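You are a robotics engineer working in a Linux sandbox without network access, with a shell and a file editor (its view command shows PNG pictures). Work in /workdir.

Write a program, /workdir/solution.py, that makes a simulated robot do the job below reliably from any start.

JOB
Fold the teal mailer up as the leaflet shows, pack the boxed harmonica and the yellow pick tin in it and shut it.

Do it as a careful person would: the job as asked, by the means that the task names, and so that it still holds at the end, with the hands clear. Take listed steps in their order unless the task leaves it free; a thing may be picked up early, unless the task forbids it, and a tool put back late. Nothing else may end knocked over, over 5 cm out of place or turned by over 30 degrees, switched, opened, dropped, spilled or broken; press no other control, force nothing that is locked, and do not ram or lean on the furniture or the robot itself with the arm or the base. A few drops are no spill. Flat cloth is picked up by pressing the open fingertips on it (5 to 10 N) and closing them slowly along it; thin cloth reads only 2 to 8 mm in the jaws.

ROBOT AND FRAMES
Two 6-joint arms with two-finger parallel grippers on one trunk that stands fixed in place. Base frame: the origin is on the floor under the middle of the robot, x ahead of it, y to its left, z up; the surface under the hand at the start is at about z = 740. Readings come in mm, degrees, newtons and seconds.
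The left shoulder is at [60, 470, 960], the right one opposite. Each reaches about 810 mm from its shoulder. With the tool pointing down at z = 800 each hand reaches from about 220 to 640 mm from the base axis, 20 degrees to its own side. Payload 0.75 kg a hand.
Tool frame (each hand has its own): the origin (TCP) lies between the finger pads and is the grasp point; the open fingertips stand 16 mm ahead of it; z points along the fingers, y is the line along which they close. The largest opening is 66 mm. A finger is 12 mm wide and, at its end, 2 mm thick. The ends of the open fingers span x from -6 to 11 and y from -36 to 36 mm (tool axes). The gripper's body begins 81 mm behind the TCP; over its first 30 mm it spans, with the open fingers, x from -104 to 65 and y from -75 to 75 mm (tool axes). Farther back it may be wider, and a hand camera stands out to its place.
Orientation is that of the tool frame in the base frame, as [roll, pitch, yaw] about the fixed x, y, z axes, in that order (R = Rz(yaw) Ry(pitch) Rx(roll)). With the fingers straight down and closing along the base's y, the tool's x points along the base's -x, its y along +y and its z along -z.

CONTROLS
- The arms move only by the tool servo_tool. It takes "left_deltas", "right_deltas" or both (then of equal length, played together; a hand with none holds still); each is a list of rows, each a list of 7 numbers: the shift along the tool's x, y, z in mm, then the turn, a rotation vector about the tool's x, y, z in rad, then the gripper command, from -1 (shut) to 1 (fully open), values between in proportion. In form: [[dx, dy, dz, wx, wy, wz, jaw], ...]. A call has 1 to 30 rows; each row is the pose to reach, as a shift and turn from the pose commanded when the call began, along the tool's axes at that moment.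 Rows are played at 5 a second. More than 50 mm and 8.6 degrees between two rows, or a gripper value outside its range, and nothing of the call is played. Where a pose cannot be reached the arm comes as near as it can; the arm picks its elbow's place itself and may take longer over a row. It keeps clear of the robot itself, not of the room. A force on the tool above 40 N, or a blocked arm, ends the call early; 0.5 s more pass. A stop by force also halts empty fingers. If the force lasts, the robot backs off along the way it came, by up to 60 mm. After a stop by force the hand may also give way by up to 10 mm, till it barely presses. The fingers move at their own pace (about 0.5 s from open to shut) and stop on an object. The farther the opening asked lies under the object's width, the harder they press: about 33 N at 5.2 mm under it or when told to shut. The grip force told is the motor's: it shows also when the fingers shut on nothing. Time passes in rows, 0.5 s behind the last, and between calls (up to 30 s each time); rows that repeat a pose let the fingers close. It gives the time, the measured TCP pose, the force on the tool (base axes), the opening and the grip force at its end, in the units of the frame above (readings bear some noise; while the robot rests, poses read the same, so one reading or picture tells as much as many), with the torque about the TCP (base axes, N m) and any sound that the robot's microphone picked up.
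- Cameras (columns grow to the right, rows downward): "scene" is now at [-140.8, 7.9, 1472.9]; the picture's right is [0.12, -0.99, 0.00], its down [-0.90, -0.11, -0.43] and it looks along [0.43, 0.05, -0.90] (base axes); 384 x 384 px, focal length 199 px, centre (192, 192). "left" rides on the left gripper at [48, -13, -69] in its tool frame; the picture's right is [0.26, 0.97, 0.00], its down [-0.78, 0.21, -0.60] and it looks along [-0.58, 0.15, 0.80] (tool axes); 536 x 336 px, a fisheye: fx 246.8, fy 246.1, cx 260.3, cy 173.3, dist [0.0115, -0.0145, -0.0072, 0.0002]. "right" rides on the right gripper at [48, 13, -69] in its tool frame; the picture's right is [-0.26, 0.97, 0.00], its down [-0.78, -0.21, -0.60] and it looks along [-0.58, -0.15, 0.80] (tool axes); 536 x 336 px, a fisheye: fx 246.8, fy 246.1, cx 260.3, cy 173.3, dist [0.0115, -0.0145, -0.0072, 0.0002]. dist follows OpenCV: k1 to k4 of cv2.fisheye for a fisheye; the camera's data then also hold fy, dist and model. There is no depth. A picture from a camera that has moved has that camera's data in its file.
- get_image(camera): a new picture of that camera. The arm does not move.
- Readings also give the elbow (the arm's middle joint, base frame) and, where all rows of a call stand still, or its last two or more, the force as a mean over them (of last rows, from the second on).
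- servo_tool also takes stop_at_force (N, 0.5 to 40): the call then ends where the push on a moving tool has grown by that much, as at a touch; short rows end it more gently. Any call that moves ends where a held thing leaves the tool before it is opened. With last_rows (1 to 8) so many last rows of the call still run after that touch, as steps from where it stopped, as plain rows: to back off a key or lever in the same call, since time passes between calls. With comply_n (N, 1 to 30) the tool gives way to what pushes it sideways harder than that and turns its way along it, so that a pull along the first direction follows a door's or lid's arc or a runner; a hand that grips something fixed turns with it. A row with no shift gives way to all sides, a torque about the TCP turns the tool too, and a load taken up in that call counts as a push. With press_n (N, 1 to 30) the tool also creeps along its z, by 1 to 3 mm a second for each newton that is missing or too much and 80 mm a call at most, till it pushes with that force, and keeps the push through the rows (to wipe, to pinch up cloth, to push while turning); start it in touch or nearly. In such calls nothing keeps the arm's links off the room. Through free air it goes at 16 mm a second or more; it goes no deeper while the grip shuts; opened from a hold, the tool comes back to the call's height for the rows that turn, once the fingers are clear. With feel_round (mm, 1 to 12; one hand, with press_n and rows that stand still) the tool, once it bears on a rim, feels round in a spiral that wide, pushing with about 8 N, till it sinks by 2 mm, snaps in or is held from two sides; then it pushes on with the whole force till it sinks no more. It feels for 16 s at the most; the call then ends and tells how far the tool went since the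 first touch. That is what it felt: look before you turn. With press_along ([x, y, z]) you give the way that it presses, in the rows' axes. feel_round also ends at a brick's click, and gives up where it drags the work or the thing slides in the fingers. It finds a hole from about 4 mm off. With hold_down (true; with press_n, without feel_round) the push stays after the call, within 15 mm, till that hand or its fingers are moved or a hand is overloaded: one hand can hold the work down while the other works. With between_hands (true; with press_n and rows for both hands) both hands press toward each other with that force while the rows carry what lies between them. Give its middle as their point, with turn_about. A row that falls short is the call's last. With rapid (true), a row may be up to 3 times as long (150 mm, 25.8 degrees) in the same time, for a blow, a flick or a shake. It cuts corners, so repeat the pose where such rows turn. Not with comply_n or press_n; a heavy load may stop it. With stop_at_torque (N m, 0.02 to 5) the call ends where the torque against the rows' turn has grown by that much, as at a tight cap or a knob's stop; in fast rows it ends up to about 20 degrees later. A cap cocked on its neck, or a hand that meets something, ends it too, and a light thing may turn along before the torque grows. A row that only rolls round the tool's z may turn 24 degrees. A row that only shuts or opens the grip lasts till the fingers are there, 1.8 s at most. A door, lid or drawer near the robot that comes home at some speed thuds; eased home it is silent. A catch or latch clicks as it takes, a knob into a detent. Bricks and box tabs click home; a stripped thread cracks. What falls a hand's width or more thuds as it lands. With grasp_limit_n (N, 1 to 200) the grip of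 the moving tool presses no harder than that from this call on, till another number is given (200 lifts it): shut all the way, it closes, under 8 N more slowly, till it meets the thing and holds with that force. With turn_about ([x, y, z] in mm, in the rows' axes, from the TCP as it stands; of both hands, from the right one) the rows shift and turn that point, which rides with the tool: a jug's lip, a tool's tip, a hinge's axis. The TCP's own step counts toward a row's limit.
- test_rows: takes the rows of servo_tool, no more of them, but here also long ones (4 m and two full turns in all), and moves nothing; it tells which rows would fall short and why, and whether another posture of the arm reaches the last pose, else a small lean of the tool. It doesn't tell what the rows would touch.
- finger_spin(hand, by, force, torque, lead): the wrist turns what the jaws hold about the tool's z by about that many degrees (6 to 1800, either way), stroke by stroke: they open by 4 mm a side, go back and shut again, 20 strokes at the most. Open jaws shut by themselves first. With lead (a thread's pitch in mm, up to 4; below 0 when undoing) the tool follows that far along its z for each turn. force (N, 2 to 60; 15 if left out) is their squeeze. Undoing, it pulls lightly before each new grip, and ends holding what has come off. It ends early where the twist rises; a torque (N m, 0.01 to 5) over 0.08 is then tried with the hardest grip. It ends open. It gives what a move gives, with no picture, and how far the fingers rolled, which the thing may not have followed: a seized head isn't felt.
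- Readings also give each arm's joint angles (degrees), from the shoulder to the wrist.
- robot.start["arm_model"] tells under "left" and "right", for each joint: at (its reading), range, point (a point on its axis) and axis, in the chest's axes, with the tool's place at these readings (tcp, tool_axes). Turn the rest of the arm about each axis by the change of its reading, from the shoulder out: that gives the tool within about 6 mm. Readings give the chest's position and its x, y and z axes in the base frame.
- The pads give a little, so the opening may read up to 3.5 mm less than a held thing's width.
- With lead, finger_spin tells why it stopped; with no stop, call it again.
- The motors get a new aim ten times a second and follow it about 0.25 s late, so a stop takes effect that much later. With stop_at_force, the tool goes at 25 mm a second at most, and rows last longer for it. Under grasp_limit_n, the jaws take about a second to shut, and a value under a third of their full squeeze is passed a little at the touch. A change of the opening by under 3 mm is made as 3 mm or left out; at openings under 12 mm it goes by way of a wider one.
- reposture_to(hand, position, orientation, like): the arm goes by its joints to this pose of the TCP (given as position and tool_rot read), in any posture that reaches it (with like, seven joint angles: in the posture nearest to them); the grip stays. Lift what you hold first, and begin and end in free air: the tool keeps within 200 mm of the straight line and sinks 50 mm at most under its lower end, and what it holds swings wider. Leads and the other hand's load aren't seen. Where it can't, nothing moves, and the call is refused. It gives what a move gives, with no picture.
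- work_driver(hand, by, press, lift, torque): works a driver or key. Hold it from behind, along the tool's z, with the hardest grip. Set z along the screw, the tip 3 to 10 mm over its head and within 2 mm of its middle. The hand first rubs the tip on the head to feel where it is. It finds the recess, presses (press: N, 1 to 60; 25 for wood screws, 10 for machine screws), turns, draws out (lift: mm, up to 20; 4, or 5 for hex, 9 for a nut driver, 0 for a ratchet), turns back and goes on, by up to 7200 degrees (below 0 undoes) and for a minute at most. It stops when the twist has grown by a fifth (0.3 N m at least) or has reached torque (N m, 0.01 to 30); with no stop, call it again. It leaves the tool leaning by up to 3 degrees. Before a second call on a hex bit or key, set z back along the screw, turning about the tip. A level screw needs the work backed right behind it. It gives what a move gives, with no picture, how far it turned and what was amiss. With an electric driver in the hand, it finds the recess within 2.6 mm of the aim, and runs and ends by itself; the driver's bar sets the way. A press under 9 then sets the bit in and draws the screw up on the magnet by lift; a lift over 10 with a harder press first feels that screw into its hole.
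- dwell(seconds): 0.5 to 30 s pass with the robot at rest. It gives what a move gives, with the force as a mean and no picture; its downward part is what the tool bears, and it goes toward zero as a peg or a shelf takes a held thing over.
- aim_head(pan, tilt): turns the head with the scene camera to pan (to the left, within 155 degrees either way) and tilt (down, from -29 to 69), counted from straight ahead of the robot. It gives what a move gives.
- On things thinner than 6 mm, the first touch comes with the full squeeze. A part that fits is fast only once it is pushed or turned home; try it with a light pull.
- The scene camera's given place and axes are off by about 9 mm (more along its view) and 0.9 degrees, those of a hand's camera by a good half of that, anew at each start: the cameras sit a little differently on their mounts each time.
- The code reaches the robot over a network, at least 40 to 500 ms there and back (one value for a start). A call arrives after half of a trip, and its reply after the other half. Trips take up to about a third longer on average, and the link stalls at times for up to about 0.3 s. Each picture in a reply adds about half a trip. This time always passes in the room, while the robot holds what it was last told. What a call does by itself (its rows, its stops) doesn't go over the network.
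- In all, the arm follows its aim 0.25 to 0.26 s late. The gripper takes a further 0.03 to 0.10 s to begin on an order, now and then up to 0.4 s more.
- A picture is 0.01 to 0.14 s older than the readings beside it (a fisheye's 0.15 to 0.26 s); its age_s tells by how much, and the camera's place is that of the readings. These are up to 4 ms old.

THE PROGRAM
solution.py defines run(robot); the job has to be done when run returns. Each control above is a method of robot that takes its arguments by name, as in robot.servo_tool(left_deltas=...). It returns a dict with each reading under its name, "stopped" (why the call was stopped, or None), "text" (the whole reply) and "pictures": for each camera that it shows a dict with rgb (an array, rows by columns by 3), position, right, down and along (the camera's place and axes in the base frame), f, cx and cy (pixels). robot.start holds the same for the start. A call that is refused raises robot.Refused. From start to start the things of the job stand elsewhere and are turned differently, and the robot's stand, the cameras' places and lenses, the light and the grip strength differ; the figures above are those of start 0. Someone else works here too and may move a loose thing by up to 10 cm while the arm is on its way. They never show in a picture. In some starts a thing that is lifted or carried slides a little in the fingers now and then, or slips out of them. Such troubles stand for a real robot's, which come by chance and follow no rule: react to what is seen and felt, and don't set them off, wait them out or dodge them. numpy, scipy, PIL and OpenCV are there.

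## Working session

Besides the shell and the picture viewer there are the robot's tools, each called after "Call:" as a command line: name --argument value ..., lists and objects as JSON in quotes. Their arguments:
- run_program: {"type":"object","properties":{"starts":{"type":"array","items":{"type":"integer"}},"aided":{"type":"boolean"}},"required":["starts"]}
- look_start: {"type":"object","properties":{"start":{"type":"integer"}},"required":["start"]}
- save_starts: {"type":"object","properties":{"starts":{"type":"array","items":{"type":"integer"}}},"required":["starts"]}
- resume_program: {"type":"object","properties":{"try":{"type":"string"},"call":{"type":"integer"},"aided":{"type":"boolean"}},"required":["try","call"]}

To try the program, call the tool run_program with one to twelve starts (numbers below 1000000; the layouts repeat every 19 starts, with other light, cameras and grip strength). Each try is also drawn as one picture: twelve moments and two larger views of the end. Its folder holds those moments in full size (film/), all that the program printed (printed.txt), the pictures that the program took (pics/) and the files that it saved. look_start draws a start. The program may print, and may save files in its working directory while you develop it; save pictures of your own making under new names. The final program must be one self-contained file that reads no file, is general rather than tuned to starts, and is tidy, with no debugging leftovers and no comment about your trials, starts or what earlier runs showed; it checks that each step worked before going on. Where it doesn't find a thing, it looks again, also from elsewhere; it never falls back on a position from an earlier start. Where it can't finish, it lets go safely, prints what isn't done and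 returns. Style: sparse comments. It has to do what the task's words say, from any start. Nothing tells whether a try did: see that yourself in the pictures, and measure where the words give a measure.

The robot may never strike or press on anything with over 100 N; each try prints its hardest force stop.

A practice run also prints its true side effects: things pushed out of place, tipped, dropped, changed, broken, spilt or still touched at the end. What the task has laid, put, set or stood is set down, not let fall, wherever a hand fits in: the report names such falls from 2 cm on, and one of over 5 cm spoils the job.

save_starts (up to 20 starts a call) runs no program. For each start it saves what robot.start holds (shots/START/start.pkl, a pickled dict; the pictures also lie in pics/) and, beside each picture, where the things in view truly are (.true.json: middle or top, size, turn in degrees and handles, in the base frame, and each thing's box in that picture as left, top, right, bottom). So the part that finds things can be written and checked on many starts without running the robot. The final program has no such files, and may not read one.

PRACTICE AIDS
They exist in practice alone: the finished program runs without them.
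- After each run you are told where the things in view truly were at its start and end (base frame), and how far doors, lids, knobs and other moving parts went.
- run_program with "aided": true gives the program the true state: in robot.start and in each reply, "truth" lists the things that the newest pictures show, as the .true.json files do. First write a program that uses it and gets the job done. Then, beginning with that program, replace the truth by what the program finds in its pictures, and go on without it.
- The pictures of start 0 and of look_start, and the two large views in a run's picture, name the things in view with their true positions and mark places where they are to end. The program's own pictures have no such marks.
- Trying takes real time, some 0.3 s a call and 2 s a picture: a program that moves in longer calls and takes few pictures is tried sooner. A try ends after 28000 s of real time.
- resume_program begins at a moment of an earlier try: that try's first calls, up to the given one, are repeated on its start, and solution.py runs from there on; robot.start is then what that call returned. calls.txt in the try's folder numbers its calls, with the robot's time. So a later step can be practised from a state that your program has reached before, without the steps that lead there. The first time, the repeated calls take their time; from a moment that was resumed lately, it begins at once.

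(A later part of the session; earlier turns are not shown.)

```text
truly, parts that move: teal mailer right lid wing turns from 90 (shut) to 0 (open) degrees: 0 at the start, 0 to 160.7 on the way, 91.3 at the end; teal mailer left inner wall turns from 90 (shut) to 0 (open) degrees: 0 at the start, 0 to 110.7 on the way, 86.1 at the end; teal mailer right back ear turns from 90 (shut) to 0 (open) degrees: 0 at the start, -32 to 148.8 on the way, 89.5 at the end; teal mailer lid turns from 90 (shut) to 0 (open) degrees: -0 at the start, -29.5 to 91.3 on the way, 91.3 at the end; teal mailer back wall turns from 90 (shut) to 0 (open) degrees: -0 at the start, -0 to 146.7 on the way, 91.2 at the end; teal mailer tuck flap turns from 90 (shut) to 0 (open) degrees: -0 at the start, -0 to 119.9 on the way, 88.3 at the end; teal mailer left wall top turns from 90 (shut) to 0 (open) degrees: 0 at the start, 0 to 99.3 on the way, 93.2 at the end; teal mailer right outer wall turns from 90 (shut) to 0 (open) degrees: -0 at the start, -0 to 90.5 on the way, 89.6 at the end
The mailer is folded, packed and shut.

start 66: the program ran to its end; ended at 1156 s after 523 calls; force stops 0; side effects: none; picture: runs/088_start66/film.png
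truly, at the start (base frame, mm): teal mailer middle [288.0, 6.0, 741.0], turned -70.0 degrees; boxed harmonica middle [407.0, 394.0, 750.0], turned -16.0 degrees; teal mailer inside top [292.0, 8.0, 743.0], turned -70.0 degrees; yellow pick tin middle [335.0, -280.0, 748.0], turned -90.0 degrees; teal mailer left lid wing middle [411.0, 157.0, 741.0], turned to 0.0 degrees (shut 90.0, open 0.0); teal mailer left back ear middle [329.0, 137.0, 741.0], turned to 0.0 degrees (shut 90.0, open 0.0); teal mailer right outer wall middle [329.0, -105.0, 741.0], turned to -0.0 degrees (shut 90.0, open 0.0); teal mailer right wall top middle [341.0, -137.0, 741.0], turned to 0.0 degrees (shut 90.0, open 0.0); teal mailer right inner wall middle [352.0, -168.0, 741.0], turned to 0.0 degrees (shut 90.0, open 0.0); teal mailer right front ear middle [248.0, -124.0, 741.0], turned to -0.0 degrees (shut 90.0, open 0.0); teal mailer right back ear middle [403.0, -67.0, 741.0], turned to 0.0 degrees (shut 90.0, open 0.0); teal mailer lid middle [445.0, 64.0, 741.0], turned to -0.0 degrees (shut 90.0, open 0.0); teal mailer back wall middle [367.0, 35.0, 741.0], turned to -0.0 degrees (shut 90.0, open 0.0); teal mailer left outer wall middle [247.0, 118.0, 741.0], turned to -0.0 degrees (shut 90.0, open 0.0); teal mailer left wall top middle [236.0, 150.0, 741.0], turned to 0.0 degrees (shut 90.0, open 0.0); teal mailer tuck flap middle [518.0, 91.0, 741.0], turned to -0.0 degrees (shut 90.0, open 0.0)
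truly, at the end (base frame, mm): teal mailer right wall top middle [260.0, -107.0, 802.0], turned to 92.5 degrees (shut 90.0, open 0.0); teal mailer right outer wall middle [258.0, -110.0, 772.0], turned to 89.6 degrees (shut 90.0, open 0.0); teal mailer right lid wing middle [266.0, -99.0, 778.0], turned to 94.6 degrees (shut 90.0, open 0.0); teal mailer right inner wall middle [262.0, -104.0, 772.0], turned to 86.8 degrees (shut 90.0, open 0.0); teal mailer left wall top middle [347.0, 40.0, 803.0], turned to 88.1 degrees (shut 90.0, open 0.0); teal mailer back wall middle [349.0, -60.0, 772.0], turned to 91.2 degrees (shut 90.0, open 0.0); teal mailer lid middle [304.0, -34.0, 800.0], turned to 91.3 degrees (shut 90.0, open 0.0); teal mailer left outer wall middle [348.0, 43.0, 772.0], turned to 89.5 degrees (shut 90.0, open 0.0); teal mailer left inner wall middle [345.0, 36.0, 773.0], turned to 91.2 degrees (shut 90.0, open 0.0); orange t-shirt middle [556.0, -435.0, 776.0], its own corners (two of the hem, then the upper outer ends) [[560.0, -514.0, 745.0], [552.0, -442.0, 745.0], [654.0, -386.0, 745.0], [479.0, -490.0, 745.0]], the middle of its top edge [579.0, -351.0, 749.0], 20% lying open; shirt basket middle [565.0, -438.0, 785.0], turned 0.0 degrees; teal mailer front wall middle [257.0, -6.0, 772.0], turned to 89.2 degrees (shut 90.0, open 0.0)
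truly, parts that move: teal mailer left lid wing turns from 90 (shut) to 0 (open) degrees: 0 at the start, 0 to 162.4 on the way, 94.8 at the end; teal mailer left back ear turns from 90 (shut) to 0 (open) degrees: 0 at the start, -29.8 to 150.7 on the way, 89.5 at the end; teal mailer right outer wall turns from 90 (shut) to 0 (open) degrees: -0 at the start, -0 to 90.5 on the way, 89.6 at the end; teal mailer right wall top turns from 90 (shut) to 0 (open) degrees: 0 at the start, 0 to 95.3 on the way, 92.5 at the end; teal mailer right inner wall turns from 90 (shut) to 0 (open) degrees: 0 at the start, -0.1 to 109.8 on the way, 86.8 at the end; teal mailer right front ear turns from 90 (shut) to 0 (open) degrees: -0 at the start, -26.8 to 152.4 on the way, 89.5 at the end; teal mailer right back ear turns from 90 (shut) to 0 (open) degrees: 0 at the start, -20.2 to 148.9 on the way, 89.5 at the end; teal mailer lid turns from 90 (shut) to 0 (open) degrees: -0 at the start, -27.9 to 91.3 on the way, 91.3 at the end
The mailer is folded, packed and shut.

start 67: the program ran to its end; ended at 1459 s after 584 calls; force stops 0; side effects: none; picture: runs/088_start67/film.png
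truly, at the start (base frame, mm): teal mailer middle [326.0, 67.0, 741.0], turned -118.0 degrees; boxed harmonica middle [436.0, 355.0, 750.0], turned -21.0 degrees; teal mailer inside top [330.0, 66.0, 743.0], turned -118.0 degrees; yellow pick tin middle [335.0, -280.0, 748.0], turned -90.0 degrees; teal mailer right wall top middle [254.0, -67.0, 741.0], turned to 0.0 degrees (shut 90.0, open 0.0); teal mailer right inner wall middle [238.0, -96.0, 741.0], turned to 0.0 degrees (shut 90.0, open 0.0); teal mailer right outer wall middle [270.0, -37.0, 741.0], turned to -0.0 degrees (shut 90.0, open 0.0); teal mailer right back ear middle [347.0, -67.0, 741.0], turned to 0.0 degrees (shut 90.0, open 0.0); teal mailer left front ear middle [305.0, 202.0, 741.0], turned to -0.0 degrees (shut 90.0, open 0.0); teal mailer left outer wall middle [382.0, 172.0, 741.0], turned to -0.0 degrees (shut 90.0, open 0.0); teal mailer right front ear middle [202.0, 11.0, 741.0], turned to -0.0 degrees (shut 90.0, open 0.0); teal mailer front wall middle [252.0, 107.0, 741.0], turned to 0.0 degrees (shut 90.0, open 0.0); teal mailer left wall top middle [398.0, 202.0, 741.0], turned to 0.0 degrees (shut 90.0, open 0.0); teal mailer left inner wall middle [414.0, 231.0, 741.0], turned to 0.0 degrees (shut 90.0, open 0.0); teal mailer right lid wing middle [426.0, -99.0, 741.0], turned to 0.0 degrees (shut 90.0, open 0.0); teal mailer back wall middle [400.0, 28.0, 741.0], turned to -0.0 degrees (shut 90.0, open 0.0)
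truly, at the end (base frame, mm): teal mailer right wall top middle [259.0, -106.0, 802.0], turned to 92.3 degrees (shut 90.0, open 0.0); teal mailer right outer wall middle [257.0, -109.0, 772.0], turned to 89.6 degrees (shut 90.0, open 0.0); teal mailer right lid wing middle [265.0, -97.0, 778.0], turned to 95.8 degrees (shut 90.0, open 0.0); teal mailer right inner wall middle [261.0, -102.0, 772.0], turned to 87.0 degrees (shut 90.0, open 0.0); teal mailer left wall top middle [344.0, 42.0, 802.0], turned to 92.7 degrees (shut 90.0, open 0.0); teal mailer back wall middle [347.0, -58.0, 772.0], turned to 91.2 degrees (shut 90.0, open 0.0); teal mailer lid middle [302.0, -32.0, 800.0], turned to 91.3 degrees (shut 90.0, open 0.0); teal mailer left outer wall middle [346.0, 45.0, 772.0], turned to 89.6 degrees (shut 90.0, open 0.0); teal mailer left inner wall middle [342.0, 39.0, 772.0], turned to 86.6 degrees (shut 90.0, open 0.0); orange t-shirt middle [556.0, -435.0, 776.0], its own corners (two of the hem, then the upper outer ends) [[560.0, -514.0, 745.0], [552.0, -442.0, 745.0], [654.0, -386.0, 745.0], [479.0, -490.0, 745.0]], the middle of its top edge [578.0, -351.0, 749.0], 20% lying open; shirt basket middle [565.0, -438.0, 785.0], turned 0.0 degrees; teal mailer front wall middle [255.0, -5.0, 772.0], turned to 89.2 degrees (shut 90.0, open 0.0)
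truly, parts that move: teal mailer right wall top turns from 90 (shut) to 0 (open) degrees: 0 at the start, 0 to 98.5 on the way, 92.3 at the end; teal mailer right inner wall turns from 90 (shut) to 0 (open) degrees: 0 at the start, 0 to 110.2 on the way, 87 at the end; teal mailer right outer wall turns from 90 (shut) to 0 (open) degrees: -0 at the start, -0 to 90.5 on the way, 89.6 at the end; teal mailer right back ear turns from 90 (shut) to 0 (open) degrees: 0 at the start, -31.1 to 153.4 on the way, 89.5 at the end; teal mailer left front ear turns from 90 (shut) to 0 (open) degrees: -0 at the start, -30.4 to 146.1 on the way, 89.5 at the end; teal mailer left outer wall turns from 90 (shut) to 0 (open) degrees: -0 at the start, -0 to 90.4 on the way, 89.6 at the end; teal mailer right front ear turns from 90 (shut) to 0 (open) degrees: -0 at the start, -30.4 to 152.1 on the way, 89.5 at the end; teal mailer front wall turns from 90 (shut) to 0 (open) degrees: 0 at the start, 0 to 147.6 on the way, 89.2 at the end
The mailer is folded, packed and shut.

start 68: the program ran to its end; ended at 1245 s after 512 calls; force stops 0; side effects: none; picture: runs/088_start68/film.png
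truly, at the start (base frame, mm): teal mailer middle [294.0, 60.0, 741.0], turned -116.0 degrees; boxed harmonica middle [409.0, 393.0, 750.0], turned -159.0 degrees; teal mailer inside top [297.0, 59.0, 743.0], turned -116.0 degrees; yellow pick tin middle [335.0, -280.0, 748.0], turned -90.0 degrees; teal mailer left inner wall middle [377.0, 227.0, 741.0], turned to 0.0 degrees (shut 90.0, open 0.0); teal mailer left wall top middle [362.0, 197.0, 741.0], turned to 0.0 degrees (shut 90.0, open 0.0); teal mailer left outer wall middle [347.0, 167.0, 741.0], turned to -0.0 degrees (shut 90.0, open 0.0); teal mailer left back ear middle [416.0, 121.0, 741.0], turned to 0.0 degrees (shut 90.0, open 0.0); teal mailer left front ear middle [268.0, 194.0, 741.0], turned to -0.0 degrees (shut 90.0, open 0.0); teal mailer right outer wall middle [241.0, -46.0, 741.0], turned to -0.0 degrees (shut 90.0, open 0.0); teal mailer right back ear middle [319.0, -74.0, 741.0], turned to 0.0 degrees (shut 90.0, open 0.0); teal mailer right wall top middle [226.0, -76.0, 741.0], turned to 0.0 degrees (shut 90.0, open 0.0); teal mailer right inner wall middle [211.0, -106.0, 741.0], turned to 0.0 degrees (shut 90.0, open 0.0); teal mailer right front ear middle [171.0, 0.0, 741.0], turned to -0.0 degrees (shut 90.0, open 0.0); teal mailer back wall middle [369.0, 23.0, 741.0], turned to -0.0 degrees (shut 90.0, open 0.0); teal mailer right lid wing middle [399.0, -103.0, 741.0], turned to 0.0 degrees (shut 90.0, open 0.0)
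truly, at the end (base frame, mm): teal mailer right wall top middle [253.0, -106.0, 802.0], turned to 93.7 degrees (shut 90.0, open 0.0); teal mailer right outer wall middle [252.0, -109.0, 772.0], turned to 89.6 degrees (shut 90.0, open 0.0); teal mailer right lid wing middle [259.0, -97.0, 778.0], turned to 96.6 degrees (shut 90.0, open 0.0); teal mailer right inner wall middle [255.0, -102.0, 772.0], turned to 85.6 degrees (shut 90.0, open 0.0); teal mailer left wall top middle [338.0, 42.0, 802.0], turned to 92.3 degrees (shut 90.0, open 0.0); teal mailer back wall middle [341.0, -58.0, 772.0], turned to 91.2 degrees (shut 90.0, open 0.0); teal mailer lid middle [296.0, -32.0, 800.0], turned to 91.3 degrees (shut 90.0, open 0.0); teal mailer left outer wall middle [340.0, 45.0, 772.0], turned to 89.6 degrees (shut 90.0, open 0.0); orange t-shirt middle [556.0, -435.0, 776.0], its own corners (two of the hem, then the upper outer ends) [[560.0, -514.0, 745.0], [552.0, -442.0, 745.0], [654.0, -386.0, 745.0], [479.0, -490.0, 745.0]], the middle of its top edge [579.0, -351.0, 749.0], 20% lying open; shirt basket middle [565.0, -438.0, 785.0], turned 0.0 degrees; teal mailer front wall middle [249.0, -5.0, 772.0], turned to 89.2 degrees (shut 90.0, open 0.0)
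truly, parts that move: teal mailer left inner wall turns from 90 (shut) to 0 (open) degrees: 0 at the start, 0 to 110.6 on the way, 87 at the end; teal mailer left wall top turns from 90 (shut) to 0 (open) degrees: 0 at the start, 0 to 99.4 on the way, 92.3 at the end; teal mailer left outer wall turns from 90 (shut) to 0 (open) degrees: -0 at the start, -0 to 90.4 on the way, 89.6 at the end; teal mailer left back ear turns from 90 (shut) to 0 (open) degrees: 0 at the start, -22.4 to 146.4 on the way, 89.5 at the end; teal mailer left front ear turns from 90 (shut) to 0 (open) degrees: -0 at the start, -28.4 to 146.4 on the way, 89.5 at the end; teal mailer right outer wall turns from 90 (shut) to 0 (open) degrees: -0 at the start, -0 to 90.5 on the way, 89.6 at the end; teal mailer right back ear turns from 90 (shut) to 0 (open) degrees: 0 at the start, -30.9 to 155.4 on the way, 89.5 at the end; teal mailer right wall top turns from 90 (shut) to 0 (open) degrees: 0 at the start, 0 to 98.1 on the way, 93.7 at the end
The mailer is folded, packed and shut.

start 71: the program ran to its end; ended at 1143 s after 562 calls; force stops 0; side effects: none; picture: runs/088_start71/film.png
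truly, at the start (base frame, mm): teal mailer middle [242.0, -2.0, 741.0], turned -90.0 degrees; boxed harmonica middle [359.0, 405.0, 750.0], turned -111.0 degrees; teal mailer inside top [246.0, -2.0, 743.0], turned -90.0 degrees; yellow pick tin middle [285.0, -280.0, 748.0], turned -90.0 degrees; teal mailer left back ear middle [325.0, 107.0, 741.0], turned to 0.0 degrees (shut 90.0, open 0.0); teal mailer left wall top middle [242.0, 151.0, 741.0], turned to 0.0 degrees (shut 90.0, open 0.0); teal mailer left outer wall middle [242.0, 117.0, 741.0], turned to -0.0 degrees (shut 90.0, open 0.0); teal mailer left inner wall middle [242.0, 185.0, 741.0], turned to 0.0 degrees (shut 90.0, open 0.0); teal mailer left lid wing middle [409.0, 98.0, 741.0], turned to 0.0 degrees (shut 90.0, open 0.0); teal mailer back wall middle [327.0, -1.0, 741.0], turned to -0.0 degrees (shut 90.0, open 0.0); teal mailer left front ear middle [160.0, 107.0, 741.0], turned to -0.0 degrees (shut 90.0, open 0.0); teal mailer lid middle [409.0, -1.0, 741.0], turned to -0.0 degrees (shut 90.0, open 0.0); teal mailer right back ear middle [325.0, -110.0, 741.0], turned to 0.0 degrees (shut 90.0, open 0.0); teal mailer right outer wall middle [243.0, -121.0, 741.0], turned to -0.0 degrees (shut 90.0, open 0.0); teal mailer right wall top middle [243.0, -154.0, 741.0], turned to 0.0 degrees (shut 90.0, open 0.0); teal mailer tuck flap middle [488.0, -1.0, 741.0], turned to -0.0 degrees (shut 90.0, open 0.0)
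truly, at the end (base frame, mm): teal mailer right wall top middle [261.0, -107.0, 802.0], turned to 91.5 degrees (shut 90.0, open 0.0); teal mailer right outer wall middle [259.0, -110.0, 772.0], turned to 89.6 degrees (shut 90.0, open 0.0); teal mailer right lid wing middle [267.0, -98.0, 778.0], turned to 94.9 degrees (shut 90.0, open 0.0); teal mailer right inner wall middle [263.0, -103.0, 772.0], turned to 87.8 degrees (shut 90.0, open 0.0); teal mailer left wall top middle [345.0, 41.0, 802.0], turned to 93.5 degrees (shut 90.0, open 0.0); orange t-shirt middle [506.0, -435.0, 776.0], its own corners (two of the hem, then the upper outer ends) [[510.0, -514.0, 745.0], [502.0, -442.0, 745.0], [604.0, -386.0, 745.0], [429.0, -490.0, 745.0]], the middle of its top edge [528.0, -351.0, 749.0], 20% lying open; teal mailer back wall middle [349.0, -59.0, 772.0], turned to 91.2 degrees (shut 90.0, open 0.0); teal mailer lid middle [303.0, -33.0, 800.0], turned to 91.3 degrees (shut 90.0, open 0.0); shirt basket middle [515.0, -438.0, 785.0], turned 0.0 degrees; teal mailer left outer wall middle [347.0, 44.0, 772.0], turned to 89.6 degrees (shut 90.0, open 0.0); teal mailer left inner wall middle [343.0, 38.0, 772.0], turned to 85.8 degrees (shut 90.0, open 0.0); teal mailer front wall middle [256.0, -6.0, 772.0], turned to 89.2 degrees (shut 90.0, open 0.0); mailer leaflet middle [684.0, 118.0, 873.0], turned -81.0 degrees
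truly, parts that move: teal mailer left back ear turns from 90 (shut) to 0 (open) degrees: 0 at the start, -31.7 to 148.2 on the way, 89.5 at the end; teal mailer left wall top turns from 90 (shut) to 0 (open) degrees: 0 at the start, 0 to 99.4 on the way, 93.5 at the end; teal mailer left outer wall turns from 90 (shut) to 0 (open) degrees: -0 at the start, -0.1 to 90.4 on the way, 89.6 at the end; teal mailer left inner wall turns from 90 (shut) to 0 (open) degrees: 0 at the start, 0 to 108.7 on the way, 85.8 at the end; teal mailer left lid wing turns from 90 (shut) to 0 (open) degrees: 0 at the start, -0.3 to 162.5 on the way, 95.1 at the end; teal mailer back wall turns from 90 (shut) to 0 (open) degrees: -0 at the start, -0 to 146.5 on the way, 91.2 at the end; teal mailer left front ear turns from 90 (shut) to 0 (open) degrees: -0 at the start, -24.8 to 145.3 on the way, 89.5 at the end; teal mailer lid turns from 90 (shut) to 0 (open) degrees: -0 at the start, -31.7 to 91.3 on the way, 91.3 at the end
The mailer is folded, packed and shut.

start 77: the program ran to its end; ended at 1185 s after 522 calls; force stops 0; side effects: none; picture: runs/088_start77/film.png
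truly, at the start (base frame, mm): teal mailer middle [297.0, -37.0, 741.0], turned -82.0 degrees; boxed harmonica middle [413.0, 382.0, 750.0], turned 81.0 degrees; teal mailer inside top [301.0, -36.0, 743.0], turned -82.0 degrees; yellow pick tin middle [335.0, -280.0, 748.0], turned -90.0 degrees; teal mailer left back ear middle [364.0, 83.0, 741.0], turned to 0.0 degrees (shut 90.0, open 0.0); teal mailer left wall top middle [276.0, 115.0, 741.0], turned to 0.0 degrees (shut 90.0, open 0.0); teal mailer left outer wall middle [280.0, 81.0, 741.0], turned to -0.0 degrees (shut 90.0, open 0.0); teal mailer left inner wall middle [271.0, 148.0, 741.0], turned to 0.0 degrees (shut 90.0, open 0.0); teal mailer left lid wing middle [448.0, 86.0, 741.0], turned to 0.0 degrees (shut 90.0, open 0.0); teal mailer right outer wall middle [315.0, -154.0, 741.0], turned to -0.0 degrees (shut 90.0, open 0.0); teal mailer right front ear middle [231.0, -156.0, 741.0], turned to -0.0 degrees (shut 90.0, open 0.0); teal mailer front wall middle [215.0, -49.0, 741.0], turned to 0.0 degrees (shut 90.0, open 0.0); teal mailer left front ear middle [200.0, 59.0, 741.0], turned to -0.0 degrees (shut 90.0, open 0.0); teal mailer back wall middle [381.0, -25.0, 741.0], turned to -0.0 degrees (shut 90.0, open 0.0); teal mailer right wall top middle [319.0, -188.0, 741.0], turned to 0.0 degrees (shut 90.0, open 0.0); teal mailer right back ear middle [395.0, -132.0, 741.0], turned to 0.0 degrees (shut 90.0, open 0.0)
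truly, at the end (base frame, mm): teal mailer right wall top middle [255.0, -108.0, 802.0], turned to 92.5 degrees (shut 90.0, open 0.0); teal mailer right outer wall middle [253.0, -111.0, 772.0], turned to 89.6 degrees (shut 90.0, open 0.0); teal mailer right lid wing middle [261.0, -99.0, 778.0], turned to 95.7 degrees (shut 90.0, open 0.0); teal mailer right inner wall middle [257.0, -105.0, 772.0], turned to 86.8 degrees (shut 90.0, open 0.0); teal mailer left wall top middle [340.0, 40.0, 802.0], turned to 92.0 degrees (shut 90.0, open 0.0); teal mailer back wall middle [343.0, -61.0, 772.0], turned to 91.2 degrees (shut 90.0, open 0.0); teal mailer lid middle [298.0, -34.0, 800.0], turned to 91.4 degrees (shut 90.0, open 0.0); teal mailer left outer wall middle [342.0, 42.0, 772.0], turned to 89.6 degrees (shut 90.0, open 0.0); teal mailer left inner wall middle [338.0, 36.0, 772.0], turned to 87.3 degrees (shut 90.0, open 0.0); orange t-shirt middle [556.0, -435.0, 776.0], its own corners (two of the hem, then the upper outer ends) [[560.0, -514.0, 745.0], [552.0, -442.0, 745.0], [654.0, -386.0, 745.0], [479.0, -490.0, 745.0]], the middle of its top edge [579.0, -351.0, 749.0], 20% lying open; shirt basket middle [565.0, -438.0, 785.0], turned 0.0 degrees; teal mailer front wall middle [251.0, -7.0, 772.0], turned to 89.2 degrees (shut 90.0, open 0.0)
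truly, parts that move: teal mailer left back ear turns from 90 (shut) to 0 (open) degrees: 0 at the start, -30.3 to 146.8 on the way, 89.5 at the end; teal mailer left wall top turns from 90 (shut) to 0 (open) degrees: 0 at the start, 0 to 98.6 on the way, 92 at the end; teal mailer left outer wall turns from 90 (shut) to 0 (open) degrees: -0 at the start, -0 to 90.4 on the way, 89.6 at the end; teal mailer left inner wall turns from 90 (shut) to 0 (open) degrees: 0 at the start, 0 to 107 on the way, 87.3 at the end; teal mailer left lid wing turns from 90 (shut) to 0 (open) degrees: 0 at the start, -0.3 to 162.1 on the way, 95.1 at the end; teal mailer right outer wall turns from 90 (shut) to 0 (open) degrees: -0 at the start, -0.6 to 90.5 on the way, 89.6 at the end; teal mailer right front ear turns from 90 (shut) to 0 (open) degrees: -0 at the start, -33.9 to 148.3 on the way, 89.5 at the end; teal mailer front wall turns from 90 (shut) to 0 (open) degrees: 0 at the start, 0 to 148.4 on the way, 89.2 at the end
The mailer is folded, packed and shut.

start 79: the program ran to its end; ended at 1041 s after 494 calls; force stops 0; side effects: none; picture: runs/088_start79/film.png
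truly, at the start (base frame, mm): teal mailer middle [369.0, 18.0, 741.0], turned -56.0 degrees; boxed harmonica middle [437.0, 308.0, 750.0], turned -117.0 degrees; teal mailer inside top [372.0, 20.0, 743.0], turned -56.0 degrees; yellow pick tin middle [335.0, -280.0, 748.0], turned -90.0 degrees; teal mailer front wall middle [299.0, -29.0, 741.0], turned to 0.0 degrees (shut 90.0, open 0.0); teal mailer left front ear middle [239.0, 61.0, 741.0], turned to -0.0 degrees (shut 90.0, open 0.0); teal mailer left outer wall middle [302.0, 116.0, 741.0], turned to -0.0 degrees (shut 90.0, open 0.0); teal mailer left wall top middle [283.0, 144.0, 741.0], turned to 0.0 degrees (shut 90.0, open 0.0); teal mailer right front ear middle [361.0, -119.0, 741.0], turned to -0.0 degrees (shut 90.0, open 0.0); teal mailer left inner wall middle [264.0, 172.0, 741.0], turned to 0.0 degrees (shut 90.0, open 0.0); teal mailer left back ear middle [376.0, 154.0, 741.0], turned to 0.0 degrees (shut 90.0, open 0.0); teal mailer right outer wall middle [435.0, -81.0, 741.0], turned to -0.0 degrees (shut 90.0, open 0.0); teal mailer right wall top middle [454.0, -109.0, 741.0], turned to 0.0 degrees (shut 90.0, open 0.0); teal mailer back wall middle [438.0, 65.0, 741.0], turned to -0.0 degrees (shut 90.0, open 0.0); teal mailer right inner wall middle [473.0, -137.0, 741.0], turned to 0.0 degrees (shut 90.0, open 0.0); teal mailer left lid wing middle [451.0, 193.0, 741.0], turned to 0.0 degrees (shut 90.0, open 0.0)
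truly, at the end (base frame, mm): teal mailer right wall top middle [248.0, -105.0, 802.0], turned to 93.7 degrees (shut 90.0, open 0.0); teal mailer right outer wall middle [247.0, -108.0, 772.0], turned to 89.6 degrees (shut 90.0, open 0.0); teal mailer right lid wing middle [254.0, -97.0, 778.0], turned to 94.7 degrees (shut 90.0, open 0.0); teal mailer right inner wall middle [250.0, -102.0, 772.0], turned to 85.6 degrees (shut 90.0, open 0.0); teal mailer left wall top middle [332.0, 43.0, 802.0], turned to 92.8 degrees (shut 90.0, open 0.0); teal mailer back wall middle [336.0, -57.0, 772.0], turned to 91.2 degrees (shut 90.0, open 0.0); teal mailer lid middle [290.0, -31.0, 800.0], turned to 91.3 degrees (shut 90.0, open 0.0); teal mailer left outer wall middle [334.0, 46.0, 772.0], turned to 89.6 degrees (shut 90.0, open 0.0); teal mailer left inner wall middle [330.0, 40.0, 772.0], turned to 86.5 degrees (shut 90.0, open 0.0); orange t-shirt middle [556.0, -435.0, 776.0], its own corners (two of the hem, then the upper outer ends) [[560.0, -514.0, 745.0], [552.0, -442.0, 745.0], [654.0, -386.0, 745.0], [479.0, -490.0, 745.0]], the middle of its top edge [578.0, -351.0, 749.0], 20% lying open; shirt basket middle [565.0, -438.0, 785.0], turned 0.0 degrees; teal mailer front wall middle [243.0, -5.0, 772.0], turned to 89.2 degrees (shut 90.0, open 0.0)
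truly, parts that move: teal mailer front wall turns from 90 (shut) to 0 (open) degrees: 0 at the start, 0 to 147.2 on the way, 89.2 at the end; teal mailer left front ear turns from 90 (shut) to 0 (open) degrees: -0 at the start, -28.5 to 143.6 on the way, 89.5 at the end; teal mailer left outer wall turns from 90 (shut) to 0 (open) degrees: -0 at the start, -0.8 to 90.4 on the way, 89.6 at the end; teal mailer left wall top turns from 90 (shut) to 0 (open) degrees: 0 at the start, 0 to 99.3 on the way, 92.8 at the end; teal mailer right front ear turns from 90 (shut) to 0 (open) degrees: -0 at the start, -28.5 to 143.7 on the way, 89.5 at the end; teal mailer left inner wall turns from 90 (shut) to 0 (open) degrees: 0 at the start, 0 to 110.2 on the way, 86.5 at the end; teal mailer left back ear turns from 90 (shut) to 0 (open) degrees: 0 at the start, -30.7 to 148.1 on the way, 89.5 at the end; teal mailer right outer wall turns from 90 (shut) to 0 (open) degrees: -0 at the start, -0 to 90.5 on the way, 89.6 at the end
The mailer is folded, packed and shut.

start 80: the program ran to its end; ended at 1175 s after 538 calls; force stops 0; side effects: none; picture: runs/088_start80/film.png
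truly, at the start (base frame, mm): teal mailer middle [334.0, 8.0, 741.0], turned -81.0 degrees; boxed harmonica middle [427.0, 414.0, 750.0], turned -150.0 degrees; teal mailer inside top [338.0, 9.0, 743.0], turned -81.0 degrees; yellow pick tin middle [335.0, -280.0, 748.0], turned -90.0 degrees; teal mailer right outer wall middle [352.0, -109.0, 741.0], turned to -0.0 degrees (shut 90.0, open 0.0); teal mailer right wall top middle [358.0, -143.0, 741.0], turned to 0.0 degrees (shut 90.0, open 0.0); teal mailer right front ear middle [269.0, -111.0, 741.0], turned to -0.0 degrees (shut 90.0, open 0.0); teal mailer right back ear middle [432.0, -86.0, 741.0], turned to 0.0 degrees (shut 90.0, open 0.0); teal mailer right inner wall middle [363.0, -176.0, 741.0], turned to 0.0 degrees (shut 90.0, open 0.0); teal mailer front wall middle [252.0, -4.0, 741.0], turned to 0.0 degrees (shut 90.0, open 0.0); teal mailer back wall middle [417.0, 21.0, 741.0], turned to -0.0 degrees (shut 90.0, open 0.0); teal mailer right lid wing middle [514.0, -64.0, 741.0], turned to 0.0 degrees (shut 90.0, open 0.0); teal mailer left inner wall middle [306.0, 192.0, 741.0], turned to 0.0 degrees (shut 90.0, open 0.0); teal mailer lid middle [499.0, 34.0, 741.0], turned to -0.0 degrees (shut 90.0, open 0.0); teal mailer left wall top middle [311.0, 159.0, 741.0], turned to 0.0 degrees (shut 90.0, open 0.0); teal mailer left back ear middle [399.0, 128.0, 741.0], turned to 0.0 degrees (shut 90.0, open 0.0)
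truly, at the end (base frame, mm): teal mailer right wall top middle [259.0, -113.0, 803.0], turned to 90.1 degrees (shut 90.0, open 0.0); teal mailer right outer wall middle [257.0, -116.0, 772.0], turned to 89.5 degrees (shut 90.0, open 0.0); teal mailer right lid wing middle [264.0, -105.0, 778.0], turned to 94.0 degrees (shut 90.0, open 0.0); teal mailer right inner wall middle [261.0, -109.0, 773.0], turned to 89.2 degrees (shut 90.0, open 0.0); teal mailer left wall top middle [341.0, 37.0, 803.0], turned to 90.3 degrees (shut 90.0, open 0.0); teal mailer back wall middle [346.0, -64.0, 772.0], turned to 91.2 degrees (shut 90.0, open 0.0); teal mailer lid middle [300.0, -38.0, 800.0], turned to 91.3 degrees (shut 90.0, open 0.0); teal mailer left outer wall middle [343.0, 40.0, 772.0], turned to 89.5 degrees (shut 90.0, open 0.0); teal mailer left inner wall middle [339.0, 33.0, 773.0], turned to 89.1 degrees (shut 90.0, open 0.0); orange t-shirt middle [556.0, -435.0, 776.0], its own corners (two of the hem, then the upper outer ends) [[560.0, -514.0, 745.0], [552.0, -442.0, 745.0], [654.0, -386.0, 745.0], [479.0, -490.0, 745.0]], the middle of its top edge [578.0, -351.0, 749.0], 20% lying open; shirt basket middle [565.0, -438.0, 785.0], turned 0.0 degrees; teal mailer front wall middle [253.0, -12.0, 772.0], turned to 89.2 degrees (shut 90.0, open 0.0)
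truly, parts that move: teal mailer right outer wall turns from 90 (shut) to 0 (open) degrees: -0 at the start, -0 to 90.5 on the way, 89.5 at the end; teal mailer right wall top turns from 90 (shut) to 0 (open) degrees: 0 at the start, 0 to 93.4 on the way, 90.1 at the end; teal mailer right front ear turns from 90 (shut) to 0 (open) degrees: -0 at the start, -27.9 to 142.6 on the way, 89.5 at the end; teal mailer right back ear turns from 90 (shut) to 0 (open) degrees: 0 at the start, -19.5 to 151.3 on the way, 89.5 at the end; teal mailer right inner wall turns from 90 (shut) to 0 (open) degrees: 0 at the start, 0 to 111.4 on the way, 89.2 at the end; teal mailer front wall turns from 90 (shut) to 0 (open) degrees: 0 at the start, 0 to 146.9 on the way, 89.2 at the end; teal mailer back wall turns from 90 (shut) to 0 (open) degrees: -0 at the start, -0 to 145 on the way, 91.2 at the end; teal mailer right lid wing turns from 90 (shut) to 0 (open) degrees: 0 at the start, 0 to 160.2 on the way, 94 at the end
The mailer is folded, packed and shut.
```

```bash
cd /workdir; cmp solution.py dev/final_v3.py && echo same; for d in runs/088_*; do echo "$d: $(cat $d/printed.txt | tr '\n' '|')"; done; ls runs/088_start63 runs/088_start63/film; ls runs/088_start63/pics | grep png | tail -16
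```

```text
same
runs/088_start63: The mailer is folded, packed and shut.|
runs/088_start64: The mailer is folded, packed and shut.|
runs/088_start65: The mailer is folded, packed and shut.|
runs/088_start66: The mailer is folded, packed and shut.|
runs/088_start67: The mailer is folded, packed and shut.|
runs/088_start68: The mailer is folded, packed and shut.|
runs/088_start71: The mailer is folded, packed and shut.|
runs/088_start77: The mailer is folded, packed and shut.|
runs/088_start79: The mailer is folded, packed and shut.|
runs/088_start80: The mailer is folded, packed and shut.|
runs/088_start63:
calls.txt
film
film.png
pics
printed.txt
solution.py

runs/088_start63/film:
00_0s.png
01_37s.png
02_82s.png
03_124s.png
04_179s.png
05_252s.png
06_319s.png
07_441s.png
08_612s.png
09_760s.png
10_889s.png
11_1015s.png
445_left.png
448_left.png
457_right.png
471_left.png
472_right.png
475_right.png
477_right.png
480_right.png
489_left.png
499_right.png
500_left.png
503_left.png
504_right.png
512_left.png
533_left.png
534_right.png
```

```bash
cd /workdir; cat > dev/endsheet.py <<'E'
import glob, os, sys
from PIL import Image, ImageDraw
runs = sorted(glob.glob('runs/088_*'))
W, H = 400, 251
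for part in (0, 1):
    rs = runs[part*5:part*5+5]
    sheet = Image.new('RGB', (W*4, H*len(rs)))
    for i, d in enumerate(rs):
        pics = sorted(glob.glob(d + '/pics/*.png'), key=lambda p: int(os.path.basename(p).split('_')[0]))
        for j, p in enumerate([pics[-7], pics[-3], pics[-2], pics[-1]]):
            im = Image.open(p).convert('RGB').resize((W, H), Image.LANCZOS)
            ImageDraw.Draw(im).text((4, 4), d[9:] + ' ' + os.path.basename(p), fill=(255, 255, 0))
            sheet.paste(im, (j*W, i*H))
    sheet.save(f'dev/end088_{part}.png')
E
python3 dev/endsheet.py
```

```text
(no output)
```

View /workdir/dev/end088_0.png

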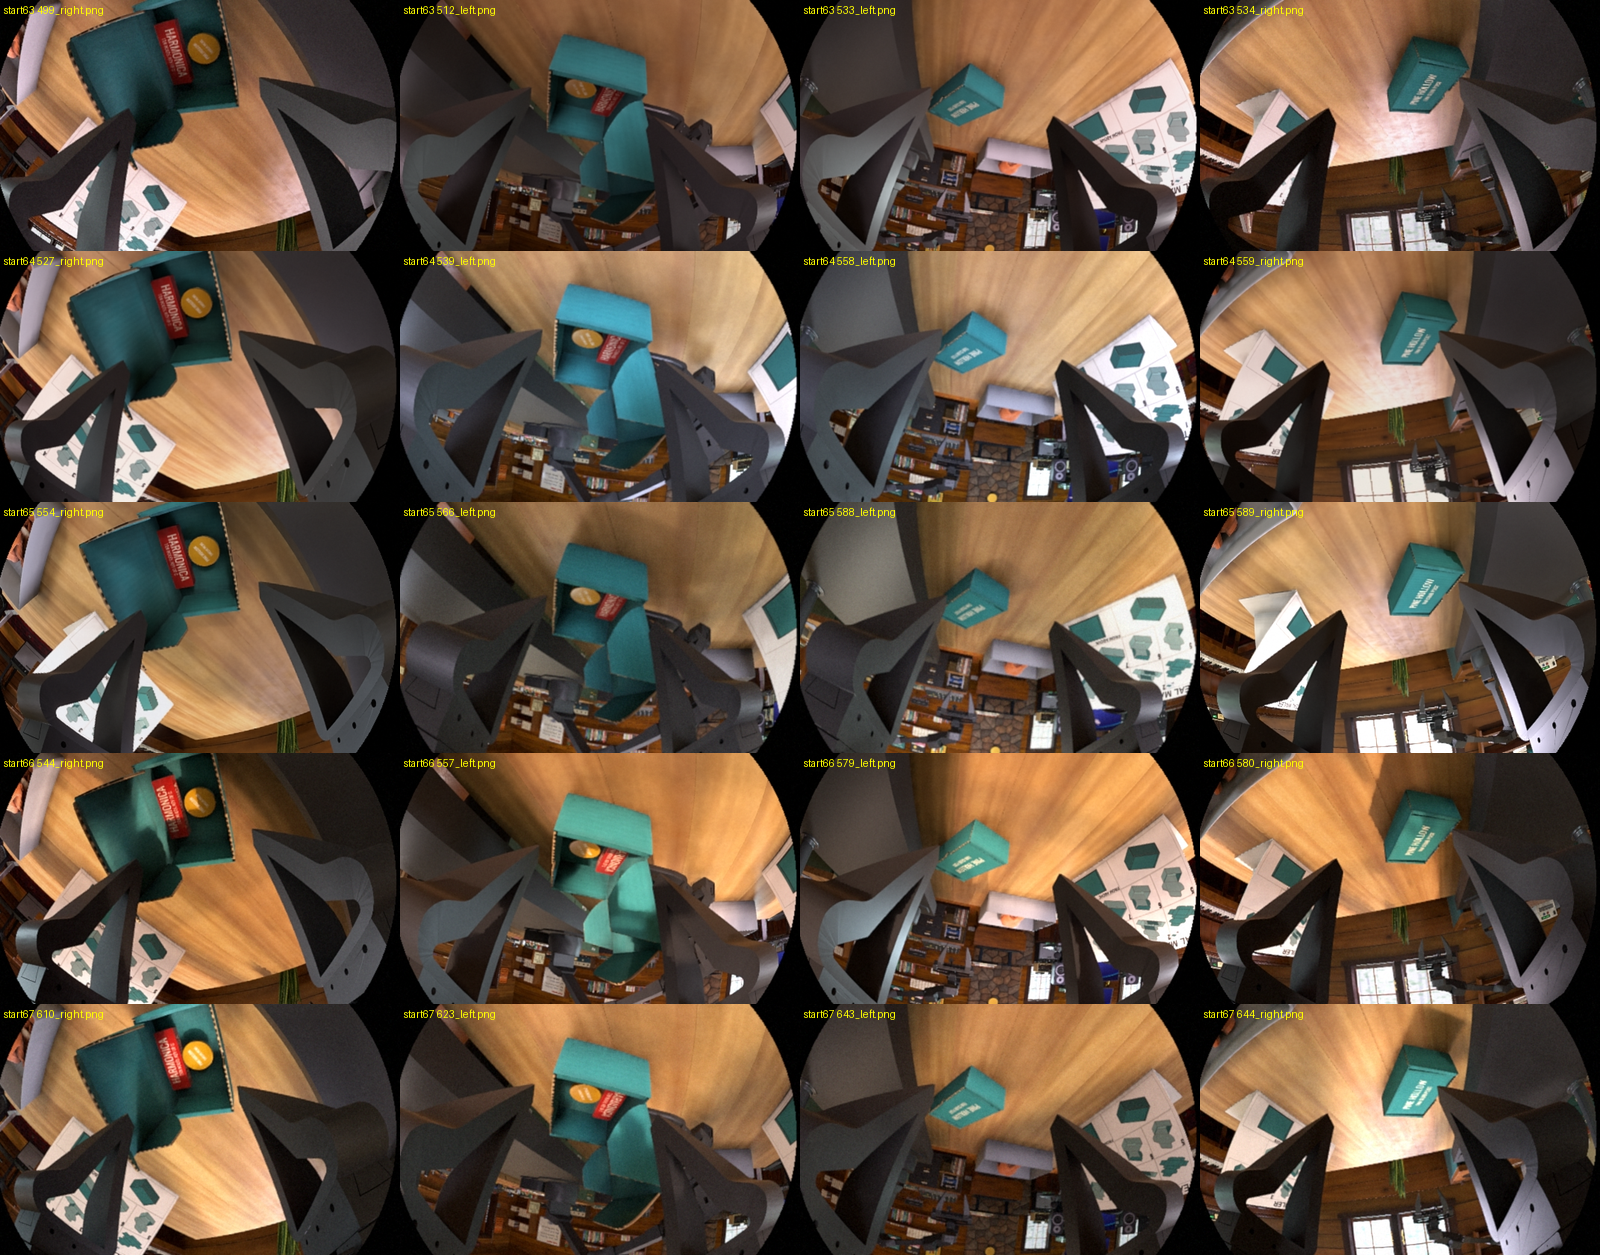

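View /workdir/dev/end088_1.png

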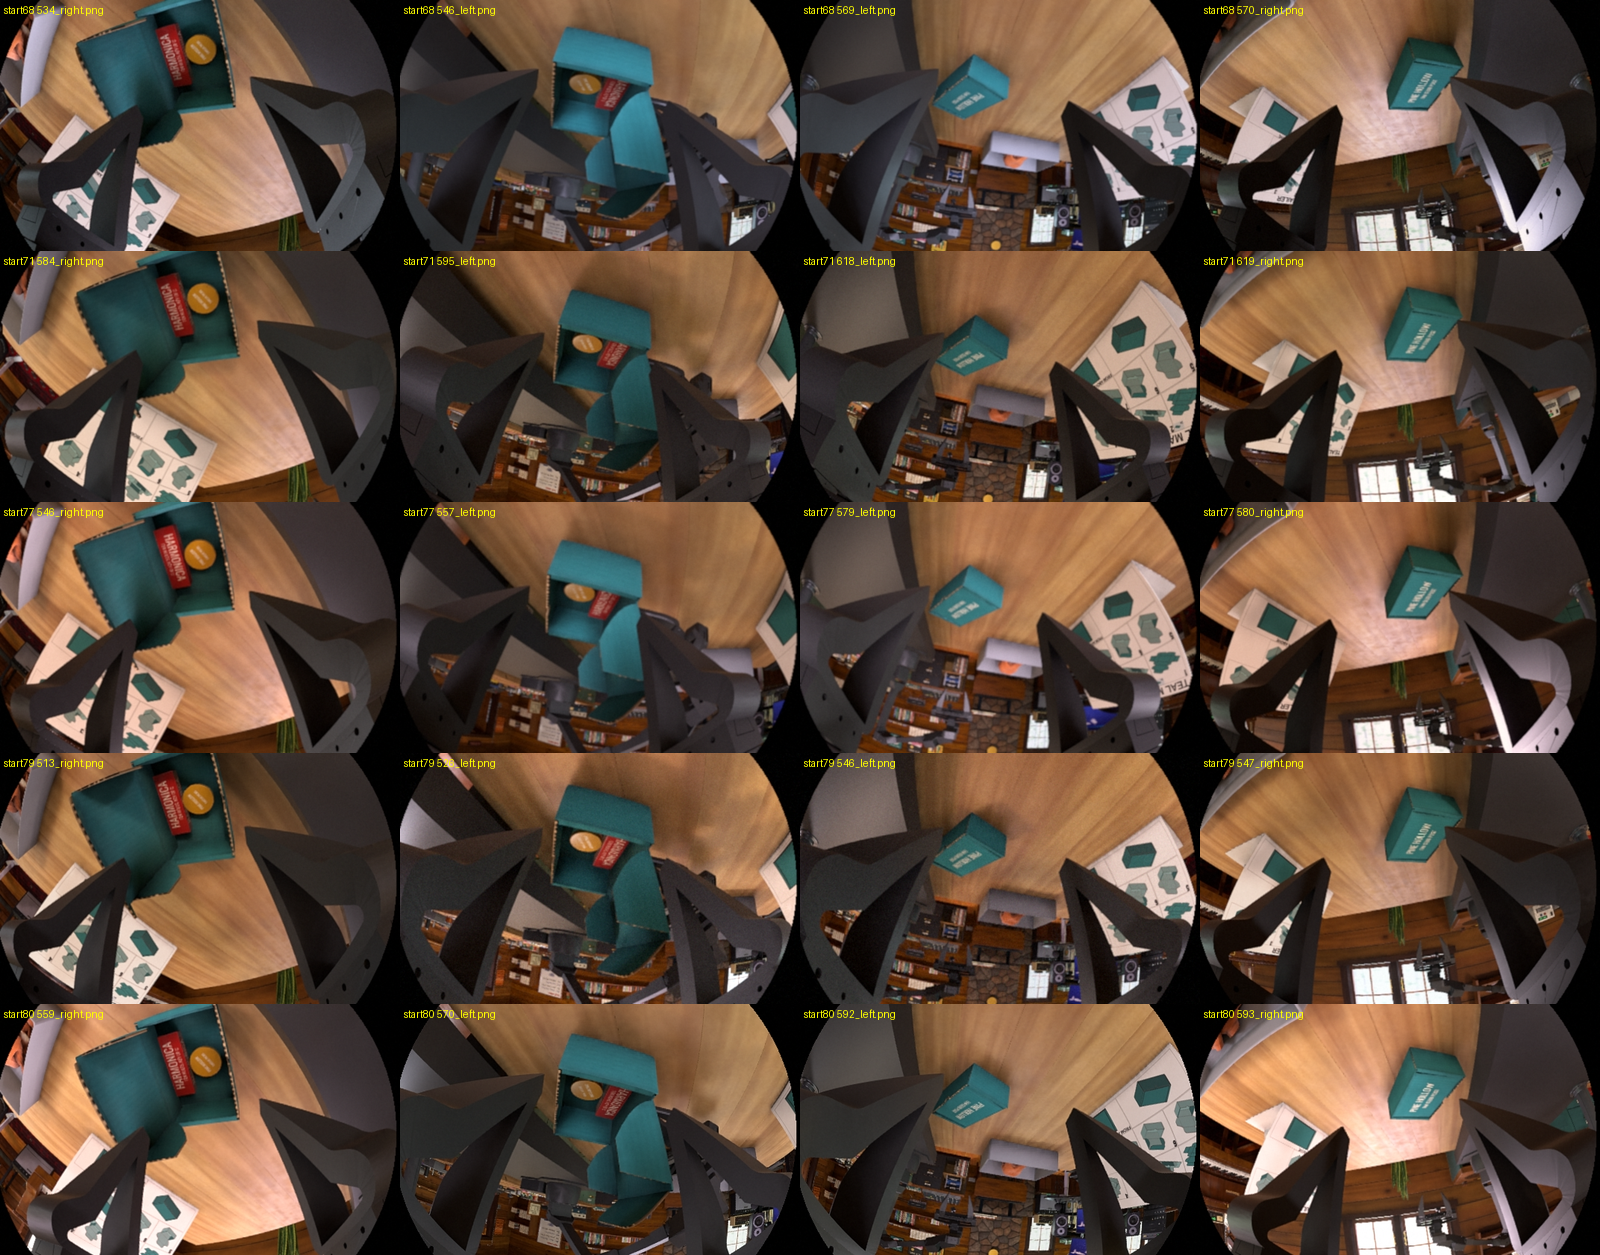

